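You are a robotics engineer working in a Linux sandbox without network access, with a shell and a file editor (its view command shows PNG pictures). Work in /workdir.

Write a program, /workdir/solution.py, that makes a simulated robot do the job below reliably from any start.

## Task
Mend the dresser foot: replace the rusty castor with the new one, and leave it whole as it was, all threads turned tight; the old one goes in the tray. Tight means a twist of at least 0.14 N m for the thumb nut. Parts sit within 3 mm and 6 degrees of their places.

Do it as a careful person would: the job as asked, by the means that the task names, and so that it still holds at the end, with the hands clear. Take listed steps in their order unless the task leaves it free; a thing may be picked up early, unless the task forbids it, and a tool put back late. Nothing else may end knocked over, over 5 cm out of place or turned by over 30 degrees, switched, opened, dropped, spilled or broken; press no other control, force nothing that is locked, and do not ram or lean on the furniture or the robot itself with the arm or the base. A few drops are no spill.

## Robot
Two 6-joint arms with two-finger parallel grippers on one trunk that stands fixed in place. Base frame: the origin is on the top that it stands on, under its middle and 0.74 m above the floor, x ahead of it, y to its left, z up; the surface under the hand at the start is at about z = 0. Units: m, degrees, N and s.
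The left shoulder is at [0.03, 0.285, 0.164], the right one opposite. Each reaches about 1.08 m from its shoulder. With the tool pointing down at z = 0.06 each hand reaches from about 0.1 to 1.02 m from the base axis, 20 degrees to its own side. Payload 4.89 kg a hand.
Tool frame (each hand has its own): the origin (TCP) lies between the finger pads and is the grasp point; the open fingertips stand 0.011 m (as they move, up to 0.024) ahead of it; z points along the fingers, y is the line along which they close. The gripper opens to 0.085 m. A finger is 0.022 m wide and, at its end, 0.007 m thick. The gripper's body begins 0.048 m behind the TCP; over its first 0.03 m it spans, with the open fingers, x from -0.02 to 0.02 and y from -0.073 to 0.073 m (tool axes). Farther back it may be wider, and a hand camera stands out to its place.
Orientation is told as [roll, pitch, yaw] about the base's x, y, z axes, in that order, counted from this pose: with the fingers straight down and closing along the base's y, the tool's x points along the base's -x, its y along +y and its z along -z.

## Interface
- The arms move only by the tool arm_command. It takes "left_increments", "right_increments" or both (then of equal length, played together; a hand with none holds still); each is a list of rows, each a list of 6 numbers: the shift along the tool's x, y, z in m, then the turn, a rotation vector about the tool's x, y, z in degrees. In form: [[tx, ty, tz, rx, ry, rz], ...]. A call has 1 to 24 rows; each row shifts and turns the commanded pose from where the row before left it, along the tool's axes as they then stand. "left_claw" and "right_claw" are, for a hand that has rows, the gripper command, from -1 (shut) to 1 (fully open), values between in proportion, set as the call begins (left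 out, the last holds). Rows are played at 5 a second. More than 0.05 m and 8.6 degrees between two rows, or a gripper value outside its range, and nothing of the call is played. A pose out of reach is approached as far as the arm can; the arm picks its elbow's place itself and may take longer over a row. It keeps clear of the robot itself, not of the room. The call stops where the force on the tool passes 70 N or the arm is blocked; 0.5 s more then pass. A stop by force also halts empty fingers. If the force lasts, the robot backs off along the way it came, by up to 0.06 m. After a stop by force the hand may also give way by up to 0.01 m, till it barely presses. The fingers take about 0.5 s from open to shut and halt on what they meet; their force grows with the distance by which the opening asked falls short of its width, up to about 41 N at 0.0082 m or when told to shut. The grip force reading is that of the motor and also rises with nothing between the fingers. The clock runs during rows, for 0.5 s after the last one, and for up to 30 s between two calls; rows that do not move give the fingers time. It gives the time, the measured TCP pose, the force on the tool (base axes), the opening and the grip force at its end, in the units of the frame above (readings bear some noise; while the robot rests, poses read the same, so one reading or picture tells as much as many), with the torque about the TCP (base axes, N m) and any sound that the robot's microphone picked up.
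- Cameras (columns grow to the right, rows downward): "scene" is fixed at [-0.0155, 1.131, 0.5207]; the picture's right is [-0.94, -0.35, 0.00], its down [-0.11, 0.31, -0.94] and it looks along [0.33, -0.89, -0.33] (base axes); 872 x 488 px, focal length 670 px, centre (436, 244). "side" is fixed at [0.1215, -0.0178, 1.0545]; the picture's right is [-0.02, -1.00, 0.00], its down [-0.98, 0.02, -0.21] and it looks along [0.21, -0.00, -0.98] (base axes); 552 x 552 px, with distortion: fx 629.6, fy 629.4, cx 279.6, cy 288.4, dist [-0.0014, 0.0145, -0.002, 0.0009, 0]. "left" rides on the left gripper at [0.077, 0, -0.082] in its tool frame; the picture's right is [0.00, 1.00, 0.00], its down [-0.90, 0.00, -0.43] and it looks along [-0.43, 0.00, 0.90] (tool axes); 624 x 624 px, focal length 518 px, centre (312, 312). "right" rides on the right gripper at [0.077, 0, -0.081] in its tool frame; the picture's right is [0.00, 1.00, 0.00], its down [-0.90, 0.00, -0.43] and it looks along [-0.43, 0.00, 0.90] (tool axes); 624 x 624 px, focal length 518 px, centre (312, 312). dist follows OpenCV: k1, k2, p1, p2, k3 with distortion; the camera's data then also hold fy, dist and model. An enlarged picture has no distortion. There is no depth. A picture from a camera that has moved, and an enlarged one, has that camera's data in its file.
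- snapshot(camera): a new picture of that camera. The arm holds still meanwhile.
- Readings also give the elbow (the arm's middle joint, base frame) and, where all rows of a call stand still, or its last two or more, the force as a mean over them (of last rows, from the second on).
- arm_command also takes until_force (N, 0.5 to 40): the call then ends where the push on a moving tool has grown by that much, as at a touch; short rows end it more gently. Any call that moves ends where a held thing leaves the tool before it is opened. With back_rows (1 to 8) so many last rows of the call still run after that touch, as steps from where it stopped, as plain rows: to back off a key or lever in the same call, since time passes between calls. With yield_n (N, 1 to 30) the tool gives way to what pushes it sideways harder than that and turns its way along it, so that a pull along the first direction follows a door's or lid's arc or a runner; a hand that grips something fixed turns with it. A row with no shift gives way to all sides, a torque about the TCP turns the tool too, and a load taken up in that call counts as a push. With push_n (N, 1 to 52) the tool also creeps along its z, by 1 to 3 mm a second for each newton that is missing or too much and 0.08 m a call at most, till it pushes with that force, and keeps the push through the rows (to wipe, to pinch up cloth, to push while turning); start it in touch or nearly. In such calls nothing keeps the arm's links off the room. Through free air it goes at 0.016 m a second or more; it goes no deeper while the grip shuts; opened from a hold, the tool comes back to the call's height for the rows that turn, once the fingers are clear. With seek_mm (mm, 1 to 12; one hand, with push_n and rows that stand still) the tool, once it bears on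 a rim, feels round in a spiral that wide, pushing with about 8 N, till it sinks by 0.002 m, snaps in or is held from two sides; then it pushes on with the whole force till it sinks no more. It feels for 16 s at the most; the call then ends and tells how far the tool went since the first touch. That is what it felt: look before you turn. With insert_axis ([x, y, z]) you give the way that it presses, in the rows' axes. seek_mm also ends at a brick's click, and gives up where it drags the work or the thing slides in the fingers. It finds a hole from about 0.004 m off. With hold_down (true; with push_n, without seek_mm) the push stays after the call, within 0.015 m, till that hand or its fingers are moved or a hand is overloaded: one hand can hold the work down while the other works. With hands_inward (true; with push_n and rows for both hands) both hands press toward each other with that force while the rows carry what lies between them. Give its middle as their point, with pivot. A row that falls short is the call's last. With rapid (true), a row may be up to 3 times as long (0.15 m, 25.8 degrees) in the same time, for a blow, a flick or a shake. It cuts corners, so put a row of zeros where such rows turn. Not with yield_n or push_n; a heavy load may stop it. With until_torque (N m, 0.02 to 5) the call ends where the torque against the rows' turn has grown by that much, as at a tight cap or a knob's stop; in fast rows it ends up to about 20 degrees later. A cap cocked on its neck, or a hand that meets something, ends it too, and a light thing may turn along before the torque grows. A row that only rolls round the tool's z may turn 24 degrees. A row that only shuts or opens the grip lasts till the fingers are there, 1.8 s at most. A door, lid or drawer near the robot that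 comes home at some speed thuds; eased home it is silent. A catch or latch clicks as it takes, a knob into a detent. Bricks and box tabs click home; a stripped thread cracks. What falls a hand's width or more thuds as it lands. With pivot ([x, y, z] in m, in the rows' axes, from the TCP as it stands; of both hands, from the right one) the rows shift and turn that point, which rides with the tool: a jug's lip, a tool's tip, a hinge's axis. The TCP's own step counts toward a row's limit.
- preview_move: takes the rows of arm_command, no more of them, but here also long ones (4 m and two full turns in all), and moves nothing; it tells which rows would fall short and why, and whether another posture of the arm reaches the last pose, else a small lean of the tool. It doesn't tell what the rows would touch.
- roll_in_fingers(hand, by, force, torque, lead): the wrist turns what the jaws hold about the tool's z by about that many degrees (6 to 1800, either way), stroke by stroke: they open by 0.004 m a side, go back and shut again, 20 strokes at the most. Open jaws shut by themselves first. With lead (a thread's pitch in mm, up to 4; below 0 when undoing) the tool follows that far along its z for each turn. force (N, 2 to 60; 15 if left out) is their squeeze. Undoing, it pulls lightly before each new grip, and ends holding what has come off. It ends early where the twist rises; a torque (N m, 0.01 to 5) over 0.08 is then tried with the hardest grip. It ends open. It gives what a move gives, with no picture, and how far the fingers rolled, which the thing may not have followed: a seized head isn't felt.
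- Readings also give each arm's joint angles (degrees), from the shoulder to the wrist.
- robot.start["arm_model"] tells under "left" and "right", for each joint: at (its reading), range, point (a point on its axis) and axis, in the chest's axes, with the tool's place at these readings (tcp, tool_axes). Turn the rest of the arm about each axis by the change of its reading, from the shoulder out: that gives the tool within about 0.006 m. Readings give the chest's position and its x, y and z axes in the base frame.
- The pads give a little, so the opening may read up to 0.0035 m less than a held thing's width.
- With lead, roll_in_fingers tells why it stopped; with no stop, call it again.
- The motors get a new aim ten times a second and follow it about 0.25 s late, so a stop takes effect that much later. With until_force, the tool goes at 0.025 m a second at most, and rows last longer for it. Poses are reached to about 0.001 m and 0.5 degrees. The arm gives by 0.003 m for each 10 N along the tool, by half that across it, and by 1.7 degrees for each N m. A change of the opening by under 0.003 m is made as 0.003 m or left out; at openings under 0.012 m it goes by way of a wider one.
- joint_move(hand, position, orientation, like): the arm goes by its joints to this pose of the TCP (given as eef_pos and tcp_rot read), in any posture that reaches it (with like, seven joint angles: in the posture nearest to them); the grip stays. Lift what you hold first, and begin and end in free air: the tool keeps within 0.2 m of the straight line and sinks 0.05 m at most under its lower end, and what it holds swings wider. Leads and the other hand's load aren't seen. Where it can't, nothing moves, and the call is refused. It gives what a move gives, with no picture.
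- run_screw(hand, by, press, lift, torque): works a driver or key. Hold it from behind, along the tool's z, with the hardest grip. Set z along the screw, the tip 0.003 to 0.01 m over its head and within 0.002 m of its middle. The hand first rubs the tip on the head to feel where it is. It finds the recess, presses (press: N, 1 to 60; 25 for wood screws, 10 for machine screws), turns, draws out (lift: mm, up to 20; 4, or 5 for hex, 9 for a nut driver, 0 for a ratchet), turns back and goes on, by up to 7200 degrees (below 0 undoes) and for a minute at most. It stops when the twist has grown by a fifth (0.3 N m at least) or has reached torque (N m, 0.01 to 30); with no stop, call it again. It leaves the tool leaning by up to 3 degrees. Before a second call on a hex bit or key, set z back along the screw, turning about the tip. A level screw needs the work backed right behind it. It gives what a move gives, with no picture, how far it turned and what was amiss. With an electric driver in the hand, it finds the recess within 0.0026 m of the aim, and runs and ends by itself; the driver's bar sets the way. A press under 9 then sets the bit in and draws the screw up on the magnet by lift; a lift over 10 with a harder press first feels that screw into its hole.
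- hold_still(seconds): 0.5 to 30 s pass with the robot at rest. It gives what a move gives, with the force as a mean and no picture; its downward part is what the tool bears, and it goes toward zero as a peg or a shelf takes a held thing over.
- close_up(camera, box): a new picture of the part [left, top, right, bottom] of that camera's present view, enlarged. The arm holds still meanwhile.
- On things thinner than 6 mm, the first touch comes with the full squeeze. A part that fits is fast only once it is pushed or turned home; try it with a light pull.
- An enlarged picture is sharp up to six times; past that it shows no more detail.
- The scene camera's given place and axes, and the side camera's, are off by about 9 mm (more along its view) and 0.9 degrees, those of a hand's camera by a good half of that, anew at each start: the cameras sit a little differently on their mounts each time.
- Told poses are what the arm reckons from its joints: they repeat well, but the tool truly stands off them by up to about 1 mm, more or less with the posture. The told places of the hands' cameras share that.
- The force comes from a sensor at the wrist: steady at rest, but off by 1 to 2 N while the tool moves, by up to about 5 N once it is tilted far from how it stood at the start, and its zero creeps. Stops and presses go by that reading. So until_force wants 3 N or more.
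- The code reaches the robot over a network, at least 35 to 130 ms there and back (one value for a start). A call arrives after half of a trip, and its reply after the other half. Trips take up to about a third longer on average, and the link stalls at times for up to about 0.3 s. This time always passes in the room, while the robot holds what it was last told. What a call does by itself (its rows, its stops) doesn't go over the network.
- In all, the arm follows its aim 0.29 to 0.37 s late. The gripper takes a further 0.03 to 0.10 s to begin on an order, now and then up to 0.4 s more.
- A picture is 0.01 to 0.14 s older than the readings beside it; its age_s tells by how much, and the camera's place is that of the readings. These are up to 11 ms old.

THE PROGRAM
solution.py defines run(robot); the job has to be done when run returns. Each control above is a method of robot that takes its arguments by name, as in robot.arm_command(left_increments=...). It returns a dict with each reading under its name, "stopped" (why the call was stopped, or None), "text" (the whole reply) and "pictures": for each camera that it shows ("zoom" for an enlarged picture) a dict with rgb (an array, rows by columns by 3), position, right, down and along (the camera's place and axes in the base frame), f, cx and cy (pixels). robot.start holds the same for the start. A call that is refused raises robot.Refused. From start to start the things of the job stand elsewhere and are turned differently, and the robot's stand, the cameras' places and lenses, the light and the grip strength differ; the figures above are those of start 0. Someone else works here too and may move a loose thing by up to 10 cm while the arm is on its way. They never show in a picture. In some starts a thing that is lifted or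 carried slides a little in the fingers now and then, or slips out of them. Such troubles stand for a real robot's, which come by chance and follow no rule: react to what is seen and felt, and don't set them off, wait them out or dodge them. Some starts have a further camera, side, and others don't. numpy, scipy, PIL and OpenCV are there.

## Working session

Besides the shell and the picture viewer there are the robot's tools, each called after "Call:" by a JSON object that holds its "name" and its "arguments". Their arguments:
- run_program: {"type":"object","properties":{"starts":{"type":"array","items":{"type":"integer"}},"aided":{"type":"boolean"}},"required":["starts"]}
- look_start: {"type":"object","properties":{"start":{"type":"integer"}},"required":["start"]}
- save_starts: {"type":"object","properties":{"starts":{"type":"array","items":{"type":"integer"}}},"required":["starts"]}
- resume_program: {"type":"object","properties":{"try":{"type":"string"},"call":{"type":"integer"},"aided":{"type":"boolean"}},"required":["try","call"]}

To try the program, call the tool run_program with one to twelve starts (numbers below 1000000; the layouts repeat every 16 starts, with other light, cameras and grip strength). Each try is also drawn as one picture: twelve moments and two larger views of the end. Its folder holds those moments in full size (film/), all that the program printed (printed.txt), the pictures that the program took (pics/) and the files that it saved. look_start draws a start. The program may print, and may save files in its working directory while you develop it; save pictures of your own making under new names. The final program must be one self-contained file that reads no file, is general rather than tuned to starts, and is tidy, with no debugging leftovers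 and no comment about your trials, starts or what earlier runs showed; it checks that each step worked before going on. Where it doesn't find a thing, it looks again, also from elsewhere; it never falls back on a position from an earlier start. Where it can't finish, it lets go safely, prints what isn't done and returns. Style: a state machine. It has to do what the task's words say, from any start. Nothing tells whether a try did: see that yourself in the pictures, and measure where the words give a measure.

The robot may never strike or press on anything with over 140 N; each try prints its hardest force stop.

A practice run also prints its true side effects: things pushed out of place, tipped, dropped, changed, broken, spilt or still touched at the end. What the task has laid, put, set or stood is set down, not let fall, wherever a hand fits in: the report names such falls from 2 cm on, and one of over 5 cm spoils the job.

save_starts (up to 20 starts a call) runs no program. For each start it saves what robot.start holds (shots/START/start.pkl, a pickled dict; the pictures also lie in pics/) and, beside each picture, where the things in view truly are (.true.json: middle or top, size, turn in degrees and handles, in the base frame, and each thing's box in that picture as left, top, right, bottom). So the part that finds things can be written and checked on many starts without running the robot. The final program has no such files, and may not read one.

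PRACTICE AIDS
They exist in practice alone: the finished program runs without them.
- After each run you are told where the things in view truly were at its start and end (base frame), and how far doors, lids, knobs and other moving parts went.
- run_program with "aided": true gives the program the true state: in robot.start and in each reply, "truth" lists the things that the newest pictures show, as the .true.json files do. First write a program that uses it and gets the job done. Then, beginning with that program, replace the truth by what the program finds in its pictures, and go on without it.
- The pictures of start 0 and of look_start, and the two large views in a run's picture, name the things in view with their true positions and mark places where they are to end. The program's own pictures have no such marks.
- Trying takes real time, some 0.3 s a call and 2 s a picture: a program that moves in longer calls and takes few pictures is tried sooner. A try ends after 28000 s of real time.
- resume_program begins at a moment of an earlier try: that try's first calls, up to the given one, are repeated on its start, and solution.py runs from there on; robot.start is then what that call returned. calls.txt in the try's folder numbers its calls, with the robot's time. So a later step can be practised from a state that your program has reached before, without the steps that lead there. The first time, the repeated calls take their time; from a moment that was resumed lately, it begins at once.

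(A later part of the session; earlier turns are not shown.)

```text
cmd 3.5 [0.4499, 0.5, 0.4502] [-0.2, -0.2, 0.1] e [-0.1  0.   0.2] F [0.3, -0.1, -0.3]  T [0.01, 0.04, 0.02] gap 0.0851 0.0 j6 -31.4 left joints allow a turn about the tool's z of: [140.0, -200.0]
cmd 4.4 [0.5339, -0.1701, 0.3602] [0.0, 0.0, 0.0] e [-0.6  0.1  0.2] F [-0.3, 0.1, -0.4]  T [-0.03, -0.06, -0.03] gap 0.0851 0.0 j6 13.3 
cmd 6.3 [0.3136, -0.2397, 0.3233] [0.0, 25.3, 0.0] e [-0.7  0.3  0. ] F [-1.1, -0.2, -0.3]  T [0.05, -0.13, -0.04] gap 0.0851 0.0 j6 6.5 
FEAS [ 0.213 -0.227  0.056] -100.0  -50:OK -40:OK -30:OK -20:OK -10:OK 0:OK 10:no 20:no 30:no 40:no 50:no
FEAS [ 0.213 -0.227  0.056] 80.0  -50:no -40:no -30:no -20:no -10:no 0:OK 10:OK 20:OK 30:OK 40:OK 50:OK
FEAS [ 0.193 -0.257  0.056] -100.0  -40:OK -30:OK -20:OK 0:no 20:no 30:no 40:no
FEAS [ 0.193 -0.257  0.056] 80.0  -40:no -30:no -20:no 0:no 20:OK 30:OK 40:OK
right hand would fall short: row 7 (row 7: the arm would meet the robot's body; short by 0.009 m and 0.0 degrees; no clear posture reaches the last pose from here; it does with the tool turned by [-3.0, -15.0, 0.0] degrees about the base axes)
cmd 10.6 [0.2454, -0.2368, 0.1858] [-0.1, 25.6, 0.0] e [-0.2  0.1  0.5] F [-0.3, -0.4, 0.3]  T [0.04, -0.06, -0.03] gap 0.0851 0.0 j6 8.5 
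cmd 12.3 [0.3343, -0.1997, 0.3233] [-0.2, 25.4, -0.1] e [0.  0.3 0. ] F [-1.1, -0.9, -0.6]  T [0.11, -0.11, -0.07] gap 0.0851 0.0 j6 11.4 
cmd 14.1 [0.3836, 0.0008, 0.3235] [-0.3, 25.5, -0.1] e [-0.7  0.8  0.2] F [-0.7, -0.2, -0.3]  T [0.05, -0.12, -0.04] gap 0.0851 0.1 j6 29.2 
cmd 16.8 [0.3651, 0.2196, 0.3243] [-0.1, 25.5, -0.1] e [ 0.8 -0.4  1. ] F [-1.0, -0.4, -0.5]  T [0.05, -0.11, -0.06] gap 0.0851 0.0 j6 44.3 
cmd 19.4 [0.3607, 0.0174, 0.2606] [-0.1, 25.5, 0.0] e [-0.2  1.1  0.3] F [-1.0, -0.5, -0.3]  T [0.05, -0.12, -0.04] gap 0.0851 0.1 j6 31.6 
cmd 22.8 [0.3292, 0.0039, 0.1755] [-0.3, 0.0, 100.2] e [0.2 1.1 0.6] F [0.5, -0.4, 0.4]  T [0.08, 0.05, 0.0] gap 0.0851 0.0 j6 -58.0 
cmd 25.9 [0.3219, 0.0159, 0.1578] [-0.2, -0.1, 10.1] e [0.2 0.4 0.9] F [0.0, -0.9, 0.2]  T [0.13, -0.05, 0.0] gap 0.0851 0.0 j6 33.7 
cmd 28.2 [0.3176, 0.0273, 0.1759] [0.0, 0.1, -50.0] e [-0.2  0.5  1. ] F [0.2, 0.2, -0.5]  T [-0.02, -0.01, -0.01] gap 0.0851 0.1 j6 94.9 
cmd 30.6 [0.3281, 0.0222, 0.1574] [-0.1, 0.0, -109.9] e [-0.3  1.1  0.5] F [-0.2, 0.0, 0.1]  T [0.01, -0.03, 0.01] gap 0.0851 0.1 j6 153.6 
real 32.04731035232544

start 6: the program ran to its end; ended at 37 s after 60 calls; force stops 0; side effects: none; picture: runs/005_start6/film.png
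truly, at the start (base frame, m): dresser foot middle [0.324, -0.046, 0.04], turned -74.0 degrees; new castor middle [0.263, -0.314, 0.014], turned -68.0 degrees; thumb nut middle [0.357, -0.046, 0.06], turned -74.0 degrees; thumb nut middle [0.263, -0.023, 0.06], turned -74.0 degrees; thumb nut middle [0.29, -0.116, 0.06], turned -74.0 degrees; rusty castor middle [0.317, -0.058, 0.054], turned -74.0 degrees; scrap tray top [0.26, 0.203, 0.013], turned -88.0 degrees; dresser foot leaflet middle [0.659, -0.118, 0.133], turned -91.0 degrees; rusty castor wheel middle [0.294, -0.065, 0.09], turned to -0.0 degrees (shut 0.0, open 360.0); rusty castor fork middle [0.303, -0.062, 0.067], turned to 0.0 degrees (shut 0.0, open 360.0); tray middle [0.26, 0.203, 0.023], turned -88.0 degrees; castor work board middle [0.325, -0.04, 0.005], turned -88.0 degrees
truly, at the end (base frame, m): dresser foot middle [0.324, -0.046, 0.04], turned -74.0 degrees; new castor middle [0.263, -0.314, 0.014], turned -68.0 degrees; thumb nut middle [0.357, -0.046, 0.06], turned -74.0 degrees; thumb nut middle [0.263, -0.023, 0.06], turned -74.0 degrees; thumb nut middle [0.29, -0.116, 0.06], turned -74.0 degrees; rusty castor middle [0.317, -0.058, 0.054], turned -74.0 degrees; scrap tray top [0.26, 0.203, 0.013], turned -88.0 degrees; rusty castor wheel middle [0.294, -0.065, 0.09], turned to -0.0 degrees (shut 0.0, open 360.0); rusty castor fork middle [0.303, -0.062, 0.067], turned to 0.0 degrees (shut 0.0, open 360.0); castor work board middle [0.325, -0.04, 0.005], turned -88.0 degrees; new castor wheel middle [0.241, -0.323, 0.05], turned to -0.0 degrees (shut 0.0, open 360.0); tray middle [0.26, 0.203, 0.023], turned -88.0 degrees; new castor fork middle [0.249, -0.32, 0.027], turned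 to -0.0 degrees (shut 0.0, open 360.0); dresser foot leaflet middle [0.659, -0.118, 0.133], turned -91.0 degrees
truly, parts that move: rusty castor wheel turns from 0 (shut) to 360 (open) degrees: -0 at the start, -0 to -0 on the way, -0 at the end; rusty castor fork turns from 0 (shut) to 360 (open) degrees: 0 at the start, 0 to 0 on the way, 0 at the end; new castor wheel turns from 0 (shut) to 360 (open) degrees: -0 at the start, -0 to -0 on the way, -0 at the end; new castor fork turns from 0 (shut) to 360 (open) degrees: -0 at the start, -0 to -0 on the way, -0 at the end
-0.1, 0.0] e [0.3 0.  0.4] F [0.1, -0.5, 0.0]  T [0.07, 0.01, -0.03] gap 0.0851 0.1 j6 16.2 left joints allow a turn about the tool's z of: [190.0, -150.0]
cmd 3.9 [0.4494, 0.5002, 0.4501] [-0.2, -0.1, 0.0] e [-0.6  0.2  0.1] F [0.0, -0.3, 0.0]  T [0.05, 0.0, -0.01] gap 0.0851 0.0 j6 -31.5 left joints allow a turn about the tool's z of: [140.0, -200.0]
cmd 5.0 [0.6316, -0.4731, 0.3602] [-0.1, -0.1, 0.0] e [-0.7 -0.2  0.2] F [-0.7, -0.5, -0.5]  T [0.06, -0.1, -0.01] gap 0.0851 0.1 j6 -18.7 
cmd 7.7 [0.3137, -0.2396, 0.3233] [-0.1, 25.4, 0.1] e [-0.6  0.4  0. ] F [0.6, -0.4, -0.2]  T [0.05, 0.08, -0.04] gap 0.0851 0.0 j6 6.5 
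FEAS [ 0.241 -0.323  0.056] 22.0  -50:no -40:no -30:no -20:no -10:no 0:no 10:OK 20:OK 30:OK 40:OK 50:OK
FEAS [ 0.241 -0.323  0.056] -158.0  -50:OK -40:OK -30:OK -20:OK -10:OK 0:no 10:no 20:no 30:no 40:no 50:no
FEAS [ 0.221 -0.353  0.056] 22.0  -40:no -30:no -20:no 0:no 20:OK 30:OK 40:OK
FEAS [ 0.221 -0.353  0.056] -158.0  -40:OK -30:OK -20:OK 0:no 20:no 30:no 40:no
right hand would fall short: row 7, 8 (row 7: the arm would meet the robot's body; short by 0.021 m and 0.0 degrees; no clear posture reaches the last pose from here; it does with the tool turned by [-14.0, 6.0, 0.0] degrees about the base axes)
cmd 14.9 [0.2845, -0.3184, 0.1847] [0.2, 25.5, 0.1] e [-0.4  0.6 -0.6] F [0.4, 0.0, 0.3]  T [0.0, 0.05, -0.02] gap 0.0851 0.0 j6 -5.4 
cmd 16.9 [0.3342, -0.1991, 0.3229] [-0.1, 25.3, 0.2] e [-0.1  0.9 -0.4] F [0.9, -0.7, -0.6]  T [0.1, 0.15, -0.06] gap 0.0851 0.0 j6 11.3 
cmd 18.8 [0.3849, 0.0011, 0.3231] [-0.2, 25.5, -0.1] e [ 0.6  1.1 -0.2] F [1.2, -0.7, 0.8]  T [0.08, 0.08, -0.07] gap 0.0851 0.1 j6 29.1 
cmd 21.5 [0.3657, 0.22, 0.3239] [0.1, 25.5, -0.1] e [1.4 0.  0.6] F [0.9, -0.4, 0.2]  T [0.05, 0.1, -0.05] gap 0.0851 0.1 j6 44.3 
cmd 24.7 [0.3384, -0.0603, 0.2604] [0.0, 25.5, -0.1] e [0.8 1.4 0.1] F [0.5, -0.1, 0.7]  T [0.01, 0.03, -0.02] gap 0.0851 0.0 j6 26.1 
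cmd 28.3 [0.3066, -0.0731, 0.1744] [0.0, 0.2, 99.9] e [ 0.9  2.1 -0.5] F [-0.4, 0.0, -0.4]  T [0.0, -0.03, 0.0] gap 0.0851 0.0 j6 -63.6 
cmd 31.4 [0.2993, -0.0607, 0.1572] [-0.2, -0.2, 9.9] e [1.  1.8 0.3] F [-0.4, -0.3, 1.2]  T [0.04, -0.04, 0.0] gap 0.0851 0.0 j6 28.5 
cmd 34.7 [0.2952, -0.05, 0.1751] [-0.2, -0.2, -49.7] e [0.7 1.2 0.2] F [-1.2, -0.3, -0.3]  T [0.04, -0.17, -0.01] gap 0.0851 0.2 j6 89.6 
cmd 37.2 [0.3054, -0.0557, 0.1568] [0.2, 0.0, -110.2] e [ 0.3  1.2 -0.1] F [-0.4, -0.7, -0.7]  T [0.09, -0.06, -0.01] gap 0.0851 0.0 j6 148.5 
real 36.824188232421875

start 7: the program ran to its end; ended at 32 s after 60 calls; force stops 0; side effects: none; picture: runs/005_start7/film.png
truly, at the start (base frame, m): dresser foot middle [0.339, 0.004, 0.04], turned -83.0 degrees; new castor middle [0.19, -0.235, 0.014], turned 106.0 degrees; thumb nut middle [0.372, -0.001, 0.06], turned -83.0 degrees; thumb nut middle [0.283, 0.037, 0.06], turned -83.0 degrees; thumb nut middle [0.294, -0.059, 0.06], turned -83.0 degrees; rusty castor middle [0.33, -0.006, 0.054], turned -83.0 degrees; scrap tray top [0.275, 0.243, 0.013], turned -90.0 degrees; dresser foot leaflet middle [0.619, -0.033, 0.133], turned -90.0 degrees; rusty castor wheel middle [0.306, -0.009, 0.09], turned to -0.0 degrees (shut 0.0, open 360.0); rusty castor fork middle [0.315, -0.008, 0.067], turned to 0.0 degrees (shut 0.0, open 360.0); tray middle [0.275, 0.243, 0.023], turned -90.0 degrees; castor work board middle [0.332, -0.002, 0.005], turned -90.0 degrees; new castor wheel middle [0.213, -0.229, 0.05], turned to -0.0 degrees (shut 0.0, open 360.0); new castor fork middle [0.204, -0.231, 0.027], turned to -0.0 degrees (shut 0.0, open 360.0)
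truly, at the end (base frame, m): dresser foot middle [0.339, 0.004, 0.04], turned -83.0 degrees; new castor middle [0.19, -0.235, 0.014], turned 106.0 degrees; thumb nut middle [0.372, -0.001, 0.06], turned -83.0 degrees; thumb nut middle [0.283, 0.037, 0.06], turned -83.0 degrees; thumb nut middle [0.294, -0.059, 0.06], turned -83.0 degrees; rusty castor middle [0.33, -0.006, 0.054], turned -83.0 degrees; scrap tray top [0.275, 0.243, 0.013], turned -90.0 degrees; rusty castor wheel middle [0.306, -0.009, 0.09], turned to -0.0 degrees (shut 0.0, open 360.0); rusty castor fork middle [0.315, -0.008, 0.067], turned to 0.0 degrees (shut 0.0, open 360.0); castor work board middle [0.332, -0.002, 0.005], turned -90.0 degrees; new castor wheel middle [0.213, -0.229, 0.05], turned to -0.0 degrees (shut 0.0, open 360.0); new castor fork middle [0.204, -0.231, 0.027], turned to -0.0 degrees (shut 0.0, open 360.0); tray middle [0.275, 0.243, 0.023], turned -90.0 degrees; dresser foot leaflet middle [0.619, -0.033, 0.133], turned -90.0 degrees
truly, parts that move: rusty castor wheel turns from 0 (shut) to 360 (open) degrees: -0 at the start, -0 to -0 on the way, -0 at the end; rusty castor fork turns from 0 (shut) to 360 (open) degrees: 0 at the start, 0 to 0 on the way, 0 at the end; new castor wheel turns from 0 (shut) to 360 (open) degrees: -0 at the start, -0 to -0 on the way, -0 at the end; new castor fork turns from 0 (shut) to 360 (open) degrees: -0 at the start, -0 to -0 on the way, -0 at the end
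 [0.0, -0.1, 0.0] e [-0.2 -0.2  0.5] F [0.9, 0.3, 0.4]  T [-0.03, 0.12, 0.0] gap 0.0853 0.1 j6 9.4 left joints allow a turn about the tool's z of: [180.0, -160.0]
cmd 3.6 [0.4495, 0.5002, 0.4503] [-0.2, -0.1, 0.0] e [-0.5  0.2  0.3] F [0.3, -0.2, 0.0]  T [0.02, 0.04, 0.0] gap 0.0853 0.0 j6 -31.5 left joints allow a turn about the tool's z of: [140.0, -200.0]
cmd 4.6 [0.5076, -0.2399, 0.3599] [0.0, 0.0, 0.0] e [ 0.2 -0.1 -0.1] F [0.1, -0.2, -0.5]  T [0.03, 0.02, -0.01] gap 0.0853 0.1 j6 5.8 
cmd 6.4 [0.3148, -0.2401, 0.3234] [0.1, 25.4, 0.1] e [ 0.5 -0.1  0.1] F [0.3, -0.7, 0.6]  T [0.12, 0.02, -0.02] gap 0.0853 0.0 j6 6.3 
FEAS [ 0.212 -0.229  0.056] -164.0  -50:no -40:no -30:no -20:no -10:no 0:no 10:no 20:no 30:no 40:no 50:no
FEAS [ 0.212 -0.229  0.056] 16.0  -50:no -40:no -30:no -20:no -10:no 0:OK 10:OK 20:OK 30:OK 40:OK 50:OK
FEAS [ 0.192 -0.259  0.056] -164.0  -40:no -30:no -20:no 0:no 20:no 30:no 40:no
FEAS [ 0.192 -0.259  0.056] 16.0  -40:no -30:no -20:no 0:no 20:OK 30:OK 40:OK
right hand would fall short: row 5, 6 (row 5: the arm would meet the robot's body; short by 0.006 m and 0.0 degrees; no clear posture reaches the last pose from here; it does with the tool turned by [-14.0, -4.0, 0.0] degrees about the base axes)
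cmd 12.1 [0.2369, -0.231, 0.185] [0.1, 25.6, 0.0] e [-0.2  0.3 -0.3] F [0.4, -1.1, 1.6]  T [0.16, -0.05, -0.02] gap 0.0853 0.1 j6 9.5 
cmd 13.9 [0.3336, -0.1998, 0.3232] [0.1, 25.5, 0.0] e [-0.7  0.2 -0.1] F [0.0, -0.9, 1.2]  T [0.12, -0.07, -0.04] gap 0.0853 0.0 j6 11.1 
cmd 16.1 [0.3838, 0.0004, 0.3229] [0.0, 25.6, 0.0] e [-0.5  0.4 -0.4] F [0.1, -1.3, 1.0]  T [0.19, -0.04, -0.06] gap 0.0853 0.2 j6 29.0 
cmd 18.2 [0.364, 0.2202, 0.3231] [0.1, 25.6, 0.1] e [-0.3  0.2 -0.2] F [0.3, -1.0, 1.2]  T [0.15, -0.05, -0.03] gap 0.0853 0.0 j6 44.3 
cmd 20.3 [0.3503, -0.007, 0.26] [0.3, 25.6, 0.1] e [-0.3  0.7 -0.3] F [0.2, -0.6, 0.9]  T [0.08, -0.02, -0.01] gap 0.0853 0.1 j6 30.0 
cmd 23.8 [0.3183, -0.0212, 0.1746] [-0.2, -0.1, 100.0] e [-0.4 -0.  -0.3] F [0.0, 0.0, 0.8]  T [0.01, 0.01, 0.01] gap 0.0853 0.0 j6 -59.3 
cmd 26.9 [0.3116, -0.0083, 0.157] [-0.1, 0.0, 10.0] e [0.3 0.2 0.1] F [-0.1, -0.2, 0.8]  T [0.03, -0.01, 0.0] gap 0.0853 0.1 j6 32.5 
cmd 29.5 [0.3073, 0.0029, 0.1748] [-0.1, -0.2, -50.0] e [-0.2  0.1 -0.1] F [0.3, -0.2, 0.4]  T [0.03, 0.03, 0.0] gap 0.0853 0.0 j6 93.9 
cmd 32.0 [0.3179, -0.0031, 0.157] [0.0, -0.2, -109.9] e [-0.2 -0.2  0.1] F [-0.1, 0.0, 0.8]  T [0.02, -0.02, 0.0] gap 0.0853 0.0 j6 152.3 
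real 33.807448387145996

start 8: the program ran to its end; ended at 29 s after 60 calls; force stops 0; side effects: none; picture: runs/005_start8/film.png
truly, at the start (base frame, m): dresser foot middle [0.396, -0.021, 0.04], turned -96.0 degrees; new castor middle [0.219, -0.249, 0.014], turned 61.0 degrees; thumb nut middle [0.427, -0.034, 0.06], turned -96.0 degrees; thumb nut middle [0.349, 0.024, 0.06], turned -96.0 degrees; thumb nut middle [0.338, -0.072, 0.06], turned -96.0 degrees; rusty castor middle [0.385, -0.029, 0.054], turned -96.0 degrees; scrap tray top [0.293, 0.229, 0.013], turned -90.0 degrees; dresser foot leaflet middle [0.638, 0.043, 0.133], turned -89.0 degrees; rusty castor wheel middle [0.361, -0.026, 0.09], turned to -0.0 degrees (shut 0.0, open 360.0); rusty castor fork middle [0.37, -0.027, 0.067], turned to 0.0 degrees (shut 0.0, open 360.0); new castor wheel middle [0.24, -0.261, 0.05], turned to -0.0 degrees (shut 0.0, open 360.0); tray middle [0.293, 0.229, 0.023], turned -90.0 degrees; castor work board middle [0.346, -0.017, 0.005], turned -90.0 degrees; new castor fork middle [0.232, -0.256, 0.027], turned to 0.0 degrees (shut 0.0, open 360.0)
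truly, at the end (base frame, m): dresser foot middle [0.396, -0.021, 0.04], turned -96.0 degrees; new castor middle [0.219, -0.249, 0.014], turned 61.0 degrees; thumb nut middle [0.427, -0.034, 0.06], turned -96.0 degrees; thumb nut middle [0.349, 0.024, 0.06], turned -96.0 degrees; thumb nut middle [0.338, -0.072, 0.06], turned -96.0 degrees; rusty castor middle [0.385, -0.029, 0.054], turned -96.0 degrees; scrap tray top [0.293, 0.229, 0.013], turned -90.0 degrees; rusty castor wheel middle [0.361, -0.026, 0.09], turned to -0.0 degrees (shut 0.0, open 360.0); rusty castor fork middle [0.37, -0.027, 0.067], turned to 0.0 degrees (shut 0.0, open 360.0); castor work board middle [0.346, -0.017, 0.005], turned -90.0 degrees; dresser foot leaflet middle [0.638, 0.043, 0.133], turned -89.0 degrees; new castor wheel middle [0.24, -0.261, 0.05], turned to -0.0 degrees (shut 0.0, open 360.0); tray middle [0.293, 0.229, 0.023], turned -90.0 degrees; new castor fork middle [0.232, -0.256, 0.027], turned to 0.0 degrees (shut 0.0, open 360.0)
truly, parts that move: rusty castor wheel turns from 0 (shut) to 360 (open) degrees: -0 at the start, -0 to -0 on the way, -0 at the end; rusty castor fork turns from 0 (shut) to 360 (open) degrees: 0 at the start, 0 to 0 on the way, 0 at the end; new castor wheel turns from 0 (shut) to 360 (open) degrees: -0 at the start, -0 to -0 on the way, -0 at the end; new castor fork turns from 0 (shut) to 360 (open) degrees: 0 at the start, 0 to 0 on the way, 0 at the end
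.0, 0.0, 0.0] e [-0.4 -0.3 -0.7] F [0.0, 0.1, -0.3]  T [0.0, 0.0, -0.03] gap 0.0851 0.1 j6 13.0 left joints allow a turn about the tool's z of: [180.0, -160.0]
cmd 3.8 [0.4501, 0.5002, 0.4495] [-0.3, -0.1, 0.0] e [ 0.1  0.2 -0.5] F [0.0, -0.3, 0.2]  T [0.07, -0.01, -0.02] gap 0.0851 0.1 j6 -31.5 left joints allow a turn about the tool's z of: [140.0, -200.0]
cmd 4.7 [0.5158, -0.2209, 0.36] [0.0, 0.1, 0.0] e [-0.1  0.1  0. ] F [-0.2, 0.2, 0.3]  T [-0.02, -0.01, 0.01] gap 0.0851 0.1 j6 7.9 
cmd 6.4 [0.3145, -0.2398, 0.3232] [0.0, 25.2, 0.0] e [ 0.2  0.2 -0.1] F [1.5, 0.7, -1.0]  T [-0.09, 0.24, 0.07] gap 0.0851 0.1 j6 6.5 
FEAS [ 0.239 -0.26   0.056] 151.0  -50:OK -40:OK -30:OK -20:OK -10:OK 0:OK 10:no 20:no 30:no 40:no 50:no
FEAS [ 0.239 -0.26   0.056] -29.0  -50:no -40:no -30:no -20:no -10:no 0:OK 10:OK 20:OK 30:OK 40:OK 50:OK
FEAS [ 0.219 -0.29   0.056] 151.0  -40:OK -30:OK -20:OK 0:no 20:no 30:no 40:no
FEAS [ 0.219 -0.29   0.056] -29.0  -40:no -30:no -20:no 0:no 20:no 30:OK 40:OK
right hand would fall short: row 5 (row 5: the arm would meet the robot's body; short by 0.058 m and 0.0 degrees; no clear posture reaches the last pose from here; it does with the tool turned by [-13.0, 7.0, 0.0] degrees about the base axes)
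cmd 9.4 [0.2646, -0.2552, 0.1848] [0.1, 25.7, 0.0] e [-0.3  0.2 -0.5] F [1.0, 0.8, -0.7]  T [-0.15, 0.13, 0.08] gap 0.0851 0.0 j6 5.0 
cmd 11.1 [0.334, -0.1998, 0.3233] [-0.1, 25.5, 0.0] e [-0.3  0.2  0. ] F [1.2, 0.7, -1.1]  T [-0.13, 0.19, 0.06] gap 0.0851 0.2 j6 11.3 
cmd 12.8 [0.3845, 0.0005, 0.3227] [-0.2, 25.5, 0.0] e [ 0.2  0.5 -0.6] F [1.2, 0.3, -1.2]  T [-0.07, 0.16, 0.03] gap 0.0851 0.0 j6 29.1 
cmd 15.4 [0.3649, 0.2197, 0.3238] [0.0, 25.5, 0.0] e [ 0.6 -0.3  0.5] F [1.5, 0.2, -1.0]  T [-0.05, 0.21, 0.04] gap 0.0851 0.1 j6 44.3 
cmd 18.2 [0.4051, -0.0264, 0.2605] [0.0, 25.5, 0.0] e [-0.5  0.9  0.2] F [1.5, 1.2, -1.4]  T [-0.18, 0.26, 0.09] gap 0.0851 0.0 j6 25.8 
cmd 21.5 [0.3738, -0.04, 0.1754] [-0.2, 0.1, 100.1] e [0.1 0.8 0.5] F [0.0, 0.5, -0.2]  T [-0.08, -0.01, 0.02] gap 0.0851 0.0 j6 -65.3 
cmd 24.5 [0.3659, -0.0275, 0.1576] [0.2, 0.1, 9.9] e [-0.4  0.7  0.7] F [0.0, 0.0, 0.2]  T [-0.01, 0.01, -0.01] gap 0.0851 0.2 j6 26.4 
cmd 26.8 [0.3619, -0.0159, 0.1756] [0.1, -0.2, -49.9] e [-0.6  0.9  0.7] F [-0.1, 0.5, -0.3]  T [-0.07, -0.02, 0.01] gap 0.0851 0.0 j6 87.9 
cmd 29.1 [0.3729, -0.0217, 0.1575] [0.0, -0.2, -110.0] e [-0.2  0.9  0.6] F [-0.2, 0.5, 0.2]  T [-0.08, -0.04, 0.02] gap 0.0851 0.0 j6 146.6 
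real 33.06141114234924

start 9: the program ran to its end; ended at 29 s after 60 calls; force stops 0; side effects: none; picture: runs/005_start9/film.png
truly, at the start (base frame, m): dresser foot middle [0.31, 0.047, 0.04], turned -100.0 degrees; new castor middle [0.208, -0.206, 0.014], turned 139.0 degrees; thumb nut middle [0.34, 0.032, 0.06], turned -100.0 degrees; thumb nut middle [0.265, 0.095, 0.06], turned -100.0 degrees; thumb nut middle [0.249, -0.001, 0.06], turned -100.0 degrees; rusty castor middle [0.298, 0.04, 0.054], turned -100.0 degrees; scrap tray top [0.313, 0.303, 0.013], turned -92.0 degrees; dresser foot leaflet middle [0.659, 0.031, 0.133], turned -90.0 degrees; tray middle [0.313, 0.303, 0.023], turned -92.0 degrees; rusty castor wheel middle [0.275, 0.044, 0.09], turned to -0.0 degrees (shut 0.0, open 360.0); rusty castor fork middle [0.284, 0.042, 0.067], turned to 0.0 degrees (shut 0.0, open 360.0); new castor wheel middle [0.223, -0.188, 0.05], turned to 0.0 degrees (shut 0.0, open 360.0); castor work board middle [0.359, 0.057, 0.005], turned -92.0 degrees
truly, at the end (base frame, m): dresser foot middle [0.31, 0.047, 0.04], turned -100.0 degrees; new castor middle [0.208, -0.206, 0.014], turned 139.0 degrees; thumb nut middle [0.34, 0.032, 0.06], turned -100.0 degrees; thumb nut middle [0.265, 0.095, 0.06], turned -100.0 degrees; thumb nut middle [0.249, -0.001, 0.06], turned -100.0 degrees; rusty castor middle [0.298, 0.04, 0.054], turned -100.0 degrees; scrap tray top [0.313, 0.303, 0.013], turned -92.0 degrees; rusty castor wheel middle [0.275, 0.044, 0.09], turned to -0.0 degrees (shut 0.0, open 360.0); rusty castor fork middle [0.284, 0.042, 0.067], turned to 0.0 degrees (shut 0.0, open 360.0); castor work board middle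 [0.359, 0.057, 0.005], turned -92.0 degrees; new castor wheel middle [0.223, -0.188, 0.05], turned to 0.0 degrees (shut 0.0, open 360.0); new castor fork middle [0.217, -0.195, 0.027], turned to 0.0 degrees (shut 0.0, open 360.0); tray middle [0.313, 0.303, 0.023], turned -92.0 degrees; dresser foot leaflet middle [0.659, 0.031, 0.133], turned -90.0 degrees
truly, parts that move: rusty castor wheel turns from 0 (shut) to 360 (open) degrees: -0 at the start, -0 to -0 on the way, -0 at the end; rusty castor fork turns from 0 (shut) to 360 (open) degrees: 0 at the start, 0 to 0 on the way, 0 at the end; new castor wheel turns from 0 (shut) to 360 (open) degrees: 0 at the start, 0 to 0 on the way, 0 at the end; new castor fork turns from 0 (shut) to 360 (open) degrees: 0 at the start, 0 to 0 on the way, 0 at the end
cmd 1.1 [0.4496, 0.3344, 0.4202] [0.1, -0.1, -0.3] e [-0.4 -0.1  0.2] F [0.1, 0.1, -0.6]  T [-0.01, 0.0, -0.01] gap 0.0853 0.1 j6 -7.5 left joints allow a turn about the tool's z of: [160.0, -180.0]
cmd 2.6 [0.45, 0.5002, 0.4505] [-0.1, -0.1, 0.2] e [0.  0.2 0.5] F [0.1, 0.2, -0.3]  T [-0.01, -0.01, 0.0] gap 0.0853 0.1 j6 -31.2 left joints allow a turn about the tool's z of: [140.0, -200.0]
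cmd 3.4 [0.5378, -0.159, 0.3602] [0.1, 0.0, 0.0] e [0.  0.1 0.2] F [0.1, 0.5, -0.7]  T [-0.06, 0.01, -0.01] gap 0.0853 0.0 j6 14.3 
cmd 5.3 [0.3142, -0.2405, 0.3239] [0.3, 25.4, 0.0] e [-0.1 -0.5  0.6] F [0.2, 1.0, 0.6]  T [-0.1, 0.0, 0.06] gap 0.0853 0.0 j6 6.2 
FEAS [ 0.223 -0.188  0.056] -131.0  -50:OK -40:OK -30:OK -20:OK -10:OK 0:OK 10:OK 20:no 30:no 40:no 50:no
FEAS [ 0.223 -0.188  0.056] 49.0  -50:no -40:no -30:no -20:no -10:OK 0:OK 10:OK 20:OK 30:OK 40:OK 50:OK
FEAS [ 0.203 -0.218  0.056] -131.0  -40:OK -30:OK -20:OK 0:OK 20:no 30:no 40:no
FEAS [ 0.203 -0.218  0.056] 49.0  -40:no -30:no -20:no 0:OK 20:OK 30:OK 40:OK
every row is in reach
cmd 9.0 [0.2505, -0.1962, 0.1855] [0.0, 25.6, 0.0] e [-0.5 -0.2  0.2] F [0.5, 0.8, -0.1]  T [-0.07, 0.06, 0.07] gap 0.0853 0.0 j6 14.5 
cmd 10.6 [0.3339, -0.2003, 0.323] [0.0, 25.6, 0.0] e [-0.4 -0.3 -0.3] F [0.6, 0.5, -0.1]  T [-0.06, 0.09, 0.03] gap 0.0853 0.1 j6 11.1 
cmd 12.5 [0.384, 0.0, 0.3231] [-0.1, 25.7, 0.0] e [-0.3 -0.  -0.2] F [-0.4, 0.2, -0.4]  T [-0.02, -0.04, 0.0] gap 0.0853 0.1 j6 28.9 
cmd 15.1 [0.3641, 0.219, 0.3241] [-0.1, 25.7, 0.0] e [-0.2 -1.   0.8] F [0.6, 0.1, -0.2]  T [0.0, 0.1, 0.02] gap 0.0853 0.1 j6 44.2 
cmd 17.6 [0.3189, 0.0421, 0.2611] [-0.1, 25.7, 0.0] e [-0.   0.1  0.8] F [0.3, 1.0, 0.5]  T [-0.11, 0.01, 0.07] gap 0.0853 0.0 j6 35.8 
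cmd 21.0 [0.2866, 0.0286, 0.1754] [-0.1, 0.0, 100.1] e [-0.4  0.1  0.5] F [-0.1, 0.3, 0.3]  T [-0.01, -0.02, 0.01] gap 0.0853 0.1 j6 -52.4 
cmd 23.9 [0.2794, 0.041, 0.1576] [0.0, 0.0, 10.1] e [-0.3 -0.1  0.7] F [0.2, -0.2, -0.3]  T [0.05, 0.02, 0.01] gap 0.0853 0.1 j6 39.2 
cmd 26.2 [0.2755, 0.0527, 0.1755] [-0.1, -0.2, -50.2] e [-0.3  0.2  0.6] F [0.4, -0.5, 1.0]  T [0.07, 0.05, 0.0] gap 0.0853 0.0 j6 100.8 
cmd 28.6 [0.2863, 0.047, 0.1572] [0.2, -0.1, -109.9] e [-0.1  0.2  0.3] F [-0.3, 0.6, 0.3]  T [-0.06, -0.05, 0.01] gap 0.0853 0.1 j6 159.2 
real 31.90284252166748

start 10: the program ran to its end; ended at 30 s after 60 calls; force stops 0; side effects: none; picture: runs/005_start10/film.png
truly, at the start (base frame, m): dresser foot middle [0.278, -0.001, 0.04], turned -84.0 degrees; new castor middle [0.203, -0.272, 0.014], turned 107.0 degrees; thumb nut middle [0.31, -0.007, 0.06], turned -84.0 degrees; thumb nut middle [0.222, 0.032, 0.06], turned -84.0 degrees; thumb nut middle [0.232, -0.064, 0.06], turned -84.0 degrees; rusty castor middle [0.269, -0.011, 0.054], turned -84.0 degrees; scrap tray top [0.271, 0.248, 0.013], turned -90.0 degrees; dresser foot leaflet middle [0.612, -0.065, 0.133], turned -90.0 degrees
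truly, at the end (base frame, m): dresser foot middle [0.278, -0.001, 0.04], turned -84.0 degrees; new castor middle [0.203, -0.272, 0.014], turned 107.0 degrees; thumb nut middle [0.31, -0.007, 0.06], turned -84.0 degrees; thumb nut middle [0.222, 0.032, 0.06], turned -84.0 degrees; thumb nut middle [0.232, -0.064, 0.06], turned -84.0 degrees; rusty castor middle [0.269, -0.011, 0.054], turned -84.0 degrees; scrap tray top [0.271, 0.248, 0.013], turned -90.0 degrees; rusty castor wheel middle [0.245, -0.014, 0.09], turned to -0.0 degrees (shut 0.0, open 360.0); rusty castor fork middle [0.254, -0.013, 0.067], turned to 0.0 degrees (shut 0.0, open 360.0); castor work board middle [0.325, 0.003, 0.005], turned -90.0 degrees; new castor wheel middle [0.225, -0.265, 0.05], turned to 0.0 degrees (shut 0.0, open 360.0); new castor fork middle [0.217, -0.268, 0.027], turned to 0.0 degrees (shut 0.0, open 360.0); tray middle [0.271, 0.248, 0.023], turned -90.0 degrees; dresser foot leaflet middle [0.612, -0.065, 0.133], turned -90.0 degrees
truly, parts that move: new castor wheel turns from 0 (shut) to 360 (open) degrees: 0 at the start, 0 to 0 on the way, 0 at the end; new castor fork turns from 0 (shut) to 360 (open) degrees: 0 at the start, 0 to 0 on the way, 0 at the end; rusty castor wheel turns from 0 (shut) to 360 (open) degrees: -0 at the start, -0 to -0 on the way, -0 at the end; rusty castor fork turns from 0 (shut) to 360 (open) degrees: 0 at the start, 0 to 0 on the way, 0 at the end
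2] F [-0.6, 0.1, -0.2]  T [-0.01, -0.09, -0.01] gap 0.0853 0.1 j6 10.0 left joints allow a turn about the tool's z of: [180.0, -160.0]
cmd 3.4 [0.4494, 0.4998, 0.4509] [-0.3, -0.1, 0.1] e [-0.6 -0.2  0.9] F [-0.1, -0.3, 0.8]  T [0.04, -0.02, 0.0] gap 0.0853 0.1 j6 -31.4 left joints allow a turn about the tool's z of: [140.0, -200.0]
cmd 4.4 [0.5884, -0.217, 0.3603] [0.1, -0.1, 0.0] e [-0.1 -0.1  0.3] F [-0.2, 0.3, 0.2]  T [-0.04, -0.04, 0.01] gap 0.0853 0.0 j6 7.3 
cmd 6.6 [0.3138, -0.2402, 0.3236] [-0.3, 25.7, -0.1] e [-0.5 -0.2  0.3] F [-0.5, -0.6, -1.2]  T [0.08, 0.0, -0.03] gap 0.0853 0.0 j6 6.6 
FEAS [ 0.225 -0.265  0.056] -163.0  -50:no -40:no -30:no -20:no -10:no 0:no 10:no 20:no 30:no 40:no 50:no
FEAS [ 0.225 -0.265  0.056] 17.0  -50:no -40:no -30:no -20:no -10:no 0:no 10:OK 20:OK 30:OK 40:OK 50:OK
FEAS [ 0.205 -0.295  0.056] -163.0  -40:no -30:no -20:no 0:no 20:no 30:no 40:no
FEAS [ 0.205 -0.295  0.056] 17.0  -40:no -30:no -20:no 0:no 20:OK 30:OK 40:OK
right hand would fall short: row 5, 6 (row 5: the arm would meet the robot's body; short by 0.02 m and 0.0 degrees; no clear posture reaches the last pose from here; it does with the tool turned by [-13.0, 7.0, 0.0] degrees about the base axes)
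cmd 11.1 [0.2489, -0.2684, 0.185] [0.1, 25.7, 0.0] e [-1.1 -0.3 -0.3] F [-0.3, -0.9, -0.5]  T [0.09, -0.02, -0.04] gap 0.0853 0.0 j6 3.0 
cmd 12.8 [0.3334, -0.2002, 0.3232] [-0.1, 25.5, 0.0] e [-0.9 -0.2 -0.1] F [-0.3, -1.0, -1.0]  T [0.12, -0.01, -0.04] gap 0.0853 0.0 j6 11.2 
cmd 14.5 [0.3835, 0.0002, 0.3239] [-0.2, 25.6, 0.0] e [-0.8  0.2  0.6] F [-0.8, -0.6, -1.5]  T [0.07, -0.03, -0.03] gap 0.0853 0.1 j6 29.0 
cmd 16.3 [0.3635, 0.22, 0.3237] [-0.2, 25.6, 0.0] e [-0.8  0.   0.4] F [-0.2, -1.3, -0.7]  T [0.17, 0.01, -0.06] gap 0.0853 0.1 j6 44.4 
cmd 18.4 [0.2881, -0.0132, 0.2603] [0.3, 25.6, 0.0] e [-0.8 -0.2  0. ] F [-0.6, -0.9, 0.0]  T [0.1, -0.06, -0.06] gap 0.0853 0.1 j6 33.1 
cmd 21.8 [0.2564, -0.0266, 0.1758] [-0.2, 0.0, 100.0] e [-0.6 -0.1  0.9] F [-0.4, 0.7, -0.3]  T [-0.1, -0.06, 0.01] gap 0.0853 0.1 j6 -54.2 
cmd 24.9 [0.2493, -0.0141, 0.1576] [-0.1, 0.0, 9.8] e [-0.4 -0.2  0.7] F [-0.1, 0.0, 0.7]  T [0.01, -0.03, -0.01] gap 0.0853 0.0 j6 37.8 
cmd 27.2 [0.2448, -0.0027, 0.1761] [-0.1, -0.1, -50.1] e [-1.  -0.2  1.2] F [0.1, 0.7, -0.3]  T [-0.11, 0.01, -0.01] gap 0.0853 0.1 j6 99.2 
cmd 29.6 [0.2553, -0.0086, 0.1582] [-0.3, -0.1, -109.9] e [-1.1 -0.4  1.3] F [-0.1, 0.1, 0.2]  T [-0.04, 0.0, -0.01] gap 0.0853 0.1 j6 157.2 
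real 33.10088872909546

start 11: the program ran to its end; ended at 27 s after 60 calls; force stops 0; side effects: none; picture: runs/005_start11/film.png
truly, at the start (base frame, m): dresser foot middle [0.314, 0.075, 0.04], turned -101.0 degrees; new castor middle [0.199, -0.195, 0.014], turned 119.0 degrees; thumb nut middle [0.344, 0.061, 0.06], turned -101.0 degrees; thumb nut middle [0.271, 0.124, 0.06], turned -101.0 degrees; thumb nut middle [0.253, 0.029, 0.06], turned -101.0 degrees; rusty castor middle [0.303, 0.068, 0.054], turned -101.0 degrees; scrap tray top [0.254, 0.332, 0.013], turned -91.0 degrees; dresser foot leaflet middle [0.637, 0.189, 0.133], turned -89.0 degrees; tray middle [0.254, 0.332, 0.023], turned -91.0 degrees
truly, at the end (base frame, m): dresser foot middle [0.314, 0.075, 0.04], turned -101.0 degrees; new castor middle [0.199, -0.195, 0.014], turned 119.0 degrees; thumb nut middle [0.344, 0.061, 0.06], turned -101.0 degrees; thumb nut middle [0.271, 0.124, 0.06], turned -101.0 degrees; thumb nut middle [0.253, 0.029, 0.06], turned -101.0 degrees; rusty castor middle [0.303, 0.068, 0.054], turned -101.0 degrees; scrap tray top [0.254, 0.332, 0.013], turned -91.0 degrees; rusty castor wheel middle [0.279, 0.073, 0.09], turned to -0.0 degrees (shut 0.0, open 360.0); rusty castor fork middle [0.288, 0.071, 0.067], turned to 0.0 degrees (shut 0.0, open 360.0); castor work board middle [0.304, 0.086, 0.005], turned -91.0 degrees; new castor wheel middle [0.22, -0.183, 0.05], turned to -0.0 degrees (shut 0.0, open 360.0); tray middle [0.254, 0.332, 0.023], turned -91.0 degrees; new castor fork middle [0.212, -0.187, 0.027], turned to 0.0 degrees (shut 0.0, open 360.0); dresser foot leaflet middle [0.637, 0.189, 0.133], turned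 -89.0 degrees
truly, parts that move: new castor wheel turns from 0 (shut) to 360 (open) degrees: -0 at the start, -0 to -0 on the way, -0 at the end; new castor fork turns from 0 (shut) to 360 (open) degrees: 0 at the start, 0 to 0 on the way, 0 at the end; rusty castor wheel turns from 0 (shut) to 360 (open) degrees: -0 at the start, -0 to -0 on the way, -0 at the end; rusty castor fork turns from 0 (shut) to 360 (open) degrees: 0 at the start, 0 to 0 on the way, 0 at the end
cmd 1.4 [0.5499, 0.3914, 0.4201] [0.0, -0.1, 0.0] e [-0.1 -0.4  0.1] F [0.4, 0.0, -0.4]  T [0.0, 0.04, 0.01] gap 0.0852 0.0 j6 -12.5 left joints allow a turn about the tool's z of: [160.0, -180.0]
cmd 2.8 [0.4495, 0.5002, 0.4498] [-0.2, -0.2, 0.0] e [-0.5  0.2 -0.2] F [0.4, 0.2, -0.2]  T [-0.01, 0.04, 0.01] gap 0.0852 0.1 j6 -31.5 left joints allow a turn about the tool's z of: [140.0, -200.0]
cmd 3.9 [0.6534, -0.282, 0.361] [-0.1, -0.1, 0.1] e [-0.1  0.3  1. ] F [-0.2, 0.1, -0.7]  T [-0.01, -0.03, -0.01] gap 0.0852 0.1 j6 0.3 
cmd 6.1 [0.3139, -0.2396, 0.323] [0.0, 25.4, 0.1] e [-0.4  0.4 -0.3] F [0.5, 0.0, -0.5]  T [0.04, 0.09, -0.05] gap 0.0852 0.0 j6 6.5 
FEAS [ 0.219 -0.184  0.056] -151.0  -50:no -40:no -30:no -20:no -10:no 0:no 10:no 20:no 30:no 40:no 50:no
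FEAS [ 0.219 -0.184  0.056] 29.0  -50:no -40:no -30:no -20:no -10:OK 0:OK 10:OK 20:OK 30:OK 40:OK 50:OK
FEAS [ 0.199 -0.214  0.056] -151.0  -40:no -30:no -20:OK 0:OK 20:no 30:no 40:no
FEAS [ 0.199 -0.214  0.056] 29.0  -40:no -30:no -20:no 0:OK 20:OK 30:OK 40:OK
every row is in reach
cmd 9.4 [0.2449, -0.1881, 0.1849] [-0.1, 25.6, 0.1] e [-0.   0.5 -0.4] F [0.7, -0.7, -0.5]  T [0.11, 0.1, -0.07] gap 0.0852 0.0 j6 15.9 
cmd 11.0 [0.3344, -0.2003, 0.3236] [0.1, 25.4, 0.1] e [ 0.1 -0.3  0.3] F [-0.3, -0.5, -1.0]  T [0.08, 0.03, -0.09] gap 0.0852 0.1 j6 11.1 
cmd 12.7 [0.3842, 0.0004, 0.3236] [-0.1, 25.5, 0.1] e [-0.1  0.4  0.3] F [0.1, -0.6, -0.4]  T [0.1, 0.02, -0.09] gap 0.0852 0.0 j6 29.0 
cmd 14.6 [0.3638, 0.2199, 0.3233] [0.0, 25.5, 0.1] e [-0.5 -0.1  0. ] F [0.6, -0.4, -0.3]  T [0.08, 0.08, -0.07] gap 0.0852 0.1 j6 44.3 
cmd 16.1 [0.3233, 0.0711, 0.2606] [0.3, 25.5, 0.1] e [-0.3 -0.2  0.3] F [0.2, -0.6, -0.4]  T [0.09, 0.05, -0.09] gap 0.0852 0.1 j6 37.6 
cmd 19.4 [0.2919, 0.0574, 0.1751] [-0.1, 0.0, 100.0] e [ 0.2 -0.4  0.2] F [0.6, 0.0, 0.7]  T [0.0, 0.08, 0.0] gap 0.0852 0.0 j6 -50.5 
cmd 22.4 [0.2848, 0.0704, 0.1576] [-0.3, 0.0, 10.1] e [ 0.5 -0.1  0.7] F [-0.1, -0.6, -0.3]  T [0.09, -0.01, -0.01] gap 0.0852 0.1 j6 41.0 
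cmd 24.7 [0.2805, 0.0819, 0.1762] [-0.1, -0.1, -50.3] e [-0.   0.1  1.3] F [0.4, -0.2, 0.0]  T [0.05, 0.07, -0.02] gap 0.0852 0.1 j6 102.5 
cmd 27.1 [0.2912, 0.0764, 0.1579] [0.1, 0.0, -109.9] e [0.1 0.3 1. ] F [0.0, 0.3, 0.1]  T [-0.04, 0.01, -0.01] gap 0.0852 0.0 j6 160.8 
real 33.2680881023407

start 12: the program ran to its end; ended at 35 s after 60 calls; force stops 0; side effects: none; picture: runs/005_start12/film.png
truly, at the start (base frame, m): dresser foot middle [0.377, -0.005, 0.04], turned -88.0 degrees; new castor middle [0.225, -0.303, 0.014], turned 124.0 degrees; thumb nut middle [0.409, -0.013, 0.06], turned -88.0 degrees; thumb nut middle [0.323, 0.032, 0.06], turned -88.0 degrees; thumb nut middle [0.327, -0.065, 0.06], turned -88.0 degrees; rusty castor middle [0.367, -0.015, 0.054], turned -88.0 degrees; scrap tray top [0.302, 0.242, 0.013], turned -94.0 degrees; new castor wheel middle [0.245, -0.29, 0.05], turned to -0.0 degrees (shut 0.0, open 360.0); new castor fork middle [0.238, -0.295, 0.027], turned to -0.0 degrees (shut 0.0, open 360.0); dresser foot leaflet middle [0.652, -0.038, 0.133], turned -90.0 degrees; rusty castor wheel middle [0.343, -0.016, 0.09], turned to -0.0 degrees (shut 0.0, open 360.0); rusty castor fork middle [0.352, -0.015, 0.067], turned to 0.0 degrees (shut 0.0, open 360.0); castor work board middle [0.339, -0.006, 0.005], turned -94.0 degrees
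truly, at the end (base frame, m): dresser foot middle [0.377, -0.005, 0.04], turned -88.0 degrees; new castor middle [0.225, -0.303, 0.014], turned 124.0 degrees; thumb nut middle [0.409, -0.013, 0.06], turned -88.0 degrees; thumb nut middle [0.323, 0.032, 0.06], turned -88.0 degrees; thumb nut middle [0.327, -0.065, 0.06], turned -88.0 degrees; rusty castor middle [0.367, -0.015, 0.054], turned -88.0 degrees; scrap tray top [0.302, 0.242, 0.013], turned -94.0 degrees; rusty castor wheel middle [0.343, -0.016, 0.09], turned to -0.0 degrees (shut 0.0, open 360.0); rusty castor fork middle [0.352, -0.015, 0.067], turned to 0.0 degrees (shut 0.0, open 360.0); castor work board middle [0.339, -0.006, 0.005], turned -94.0 degrees; tray middle [0.302, 0.242, 0.023], turned -94.0 degrees; dresser foot leaflet middle [0.652, -0.038, 0.133], turned -90.0 degrees; new castor wheel middle [0.245, -0.29, 0.05], turned to -0.0 degrees (shut 0.0, open 360.0); new castor fork middle [0.238, -0.295, 0.027], turned to -0.0 degrees (shut 0.0, open 360.0)
truly, parts that move: new castor wheel turns from 0 (shut) to 360 (open) degrees: -0 at the start, -0 to -0 on the way, -0 at the end; new castor fork turns from 0 (shut) to 360 (open) degrees: -0 at the start, -0 to -0 on the way, -0 at the end; rusty castor wheel turns from 0 (shut) to 360 (open) degrees: -0 at the start, -0 to -0 on the way, -0 at the end; rusty castor fork turns from 0 (shut) to 360 (open) degrees: 0 at the start, 0 to 0 on the way, 0 at the end
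203] [0.0, -0.1, 0.1] e [-0.1 -0.3  0.3] F [0.4, 0.2, -0.2]  T [-0.05, 0.07, -0.01] gap 0.0853 0.2 j6 -1.7 left joints allow a turn about the tool's z of: [170.0, -170.0]
cmd 3.9 [0.45, 0.4997, 0.4498] [-0.2, -0.2, 0.0] e [-0.  -0.3 -0.2] F [0.6, -0.3, -0.4]  T [0.04, 0.09, 0.0] gap 0.0853 0.0 j6 -31.3 left joints allow a turn about the tool's z of: [140.0, -200.0]
cmd 5.1 [0.4806, -0.2894, 0.3599] [0.0, -0.1, 0.0] e [-0.2 -0.3 -0.1] F [0.4, 0.0, -0.8]  T [-0.02, 0.06, -0.01] gap 0.0853 0.2 j6 -0.5 
cmd 6.7 [0.3144, -0.24, 0.3237] [0.0, 25.2, 0.0] e [ 0.1 -0.   0.4] F [1.1, -0.3, 0.8]  T [0.06, 0.1, -0.04] gap 0.0853 0.0 j6 6.5 
FEAS [ 0.244 -0.29   0.056] -146.0  -50:OK -40:OK -30:OK -20:OK -10:OK 0:OK 10:no 20:no 30:no 40:no 50:no
FEAS [ 0.244 -0.29   0.056] 34.0  -50:no -40:no -30:no -20:no -10:no 0:OK 10:OK 20:OK 30:OK 40:OK 50:OK
FEAS [ 0.224 -0.32   0.056] -146.0  -40:OK -30:OK -20:OK 0:no 20:no 30:no 40:no
FEAS [ 0.224 -0.32   0.056] 34.0  -40:no -30:no -20:no 0:no 20:OK 30:OK 40:OK
right hand would fall short: row 5, 6 (row 5: the arm would meet the robot's body; short by 0.004 m and 0.0 degrees; no clear posture reaches the last pose from here; it does with the tool turned by [-15.0, 3.0, 0.0] degrees about the base axes)
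cmd 14.3 [0.2697, -0.2961, 0.1847] [0.2, 25.5, 0.0] e [-0.6 -0.5 -0.6] F [1.5, 0.3, 1.5]  T [-0.03, 0.11, 0.01] gap 0.0853 0.0 j6 -1.8 
cmd 16.2 [0.3335, -0.2004, 0.3226] [0.0, 25.3, 0.0] e [-0.8 -0.4 -0.7] F [0.7, 0.3, 0.9]  T [-0.03, 0.02, 0.0] gap 0.0853 0.0 j6 11.2 
cmd 18.2 [0.3838, 0.0003, 0.3229] [-0.1, 25.4, 0.0] e [-0.5  0.3 -0.4] F [1.1, 0.9, 1.0]  T [-0.11, 0.09, 0.03] gap 0.0853 0.2 j6 29.1 
cmd 20.3 [0.3638, 0.2196, 0.3227] [-0.1, 25.3, 0.1] e [-0.5 -0.4 -0.6] F [0.6, 0.3, 1.0]  T [-0.03, 0.02, 0.0] gap 0.0853 0.1 j6 44.4 
cmd 22.5 [0.3868, -0.0158, 0.2593] [0.3, 25.4, 0.0] e [-0.5 -0.5 -1. ] F [1.1, -0.4, 1.6]  T [0.06, 0.07, -0.04] gap 0.0853 0.0 j6 27.5 
cmd 26.1 [0.3554, -0.0284, 0.1752] [0.1, -0.1, 100.3] e [0.  0.4 0.3] F [-0.7, 0.4, 0.6]  T [-0.05, -0.11, 0.03] gap 0.0853 0.1 j6 -63.3 
cmd 29.2 [0.3475, -0.0162, 0.1571] [-0.1, 0.0, 10.0] e [-0.5  0.   0.2] F [0.3, 0.1, 0.7]  T [0.0, 0.02, 0.01] gap 0.0853 0.0 j6 28.9 
cmd 31.9 [0.3442, -0.0053, 0.1756] [0.0, -0.1, -50.1] e [ 0.  -0.5  0.7] F [0.4, 0.3, -0.3]  T [-0.03, 0.04, 0.0] gap 0.0853 0.1 j6 90.2 
cmd 34.4 [0.3548, -0.0102, 0.1572] [0.1, 0.0, -110.1] e [0.1 0.4 0.3] F [0.1, -0.1, 0.1]  T [0.02, 0.01, 0.01] gap 0.0853 0.1 j6 149.0 
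real 37.63863825798035
```

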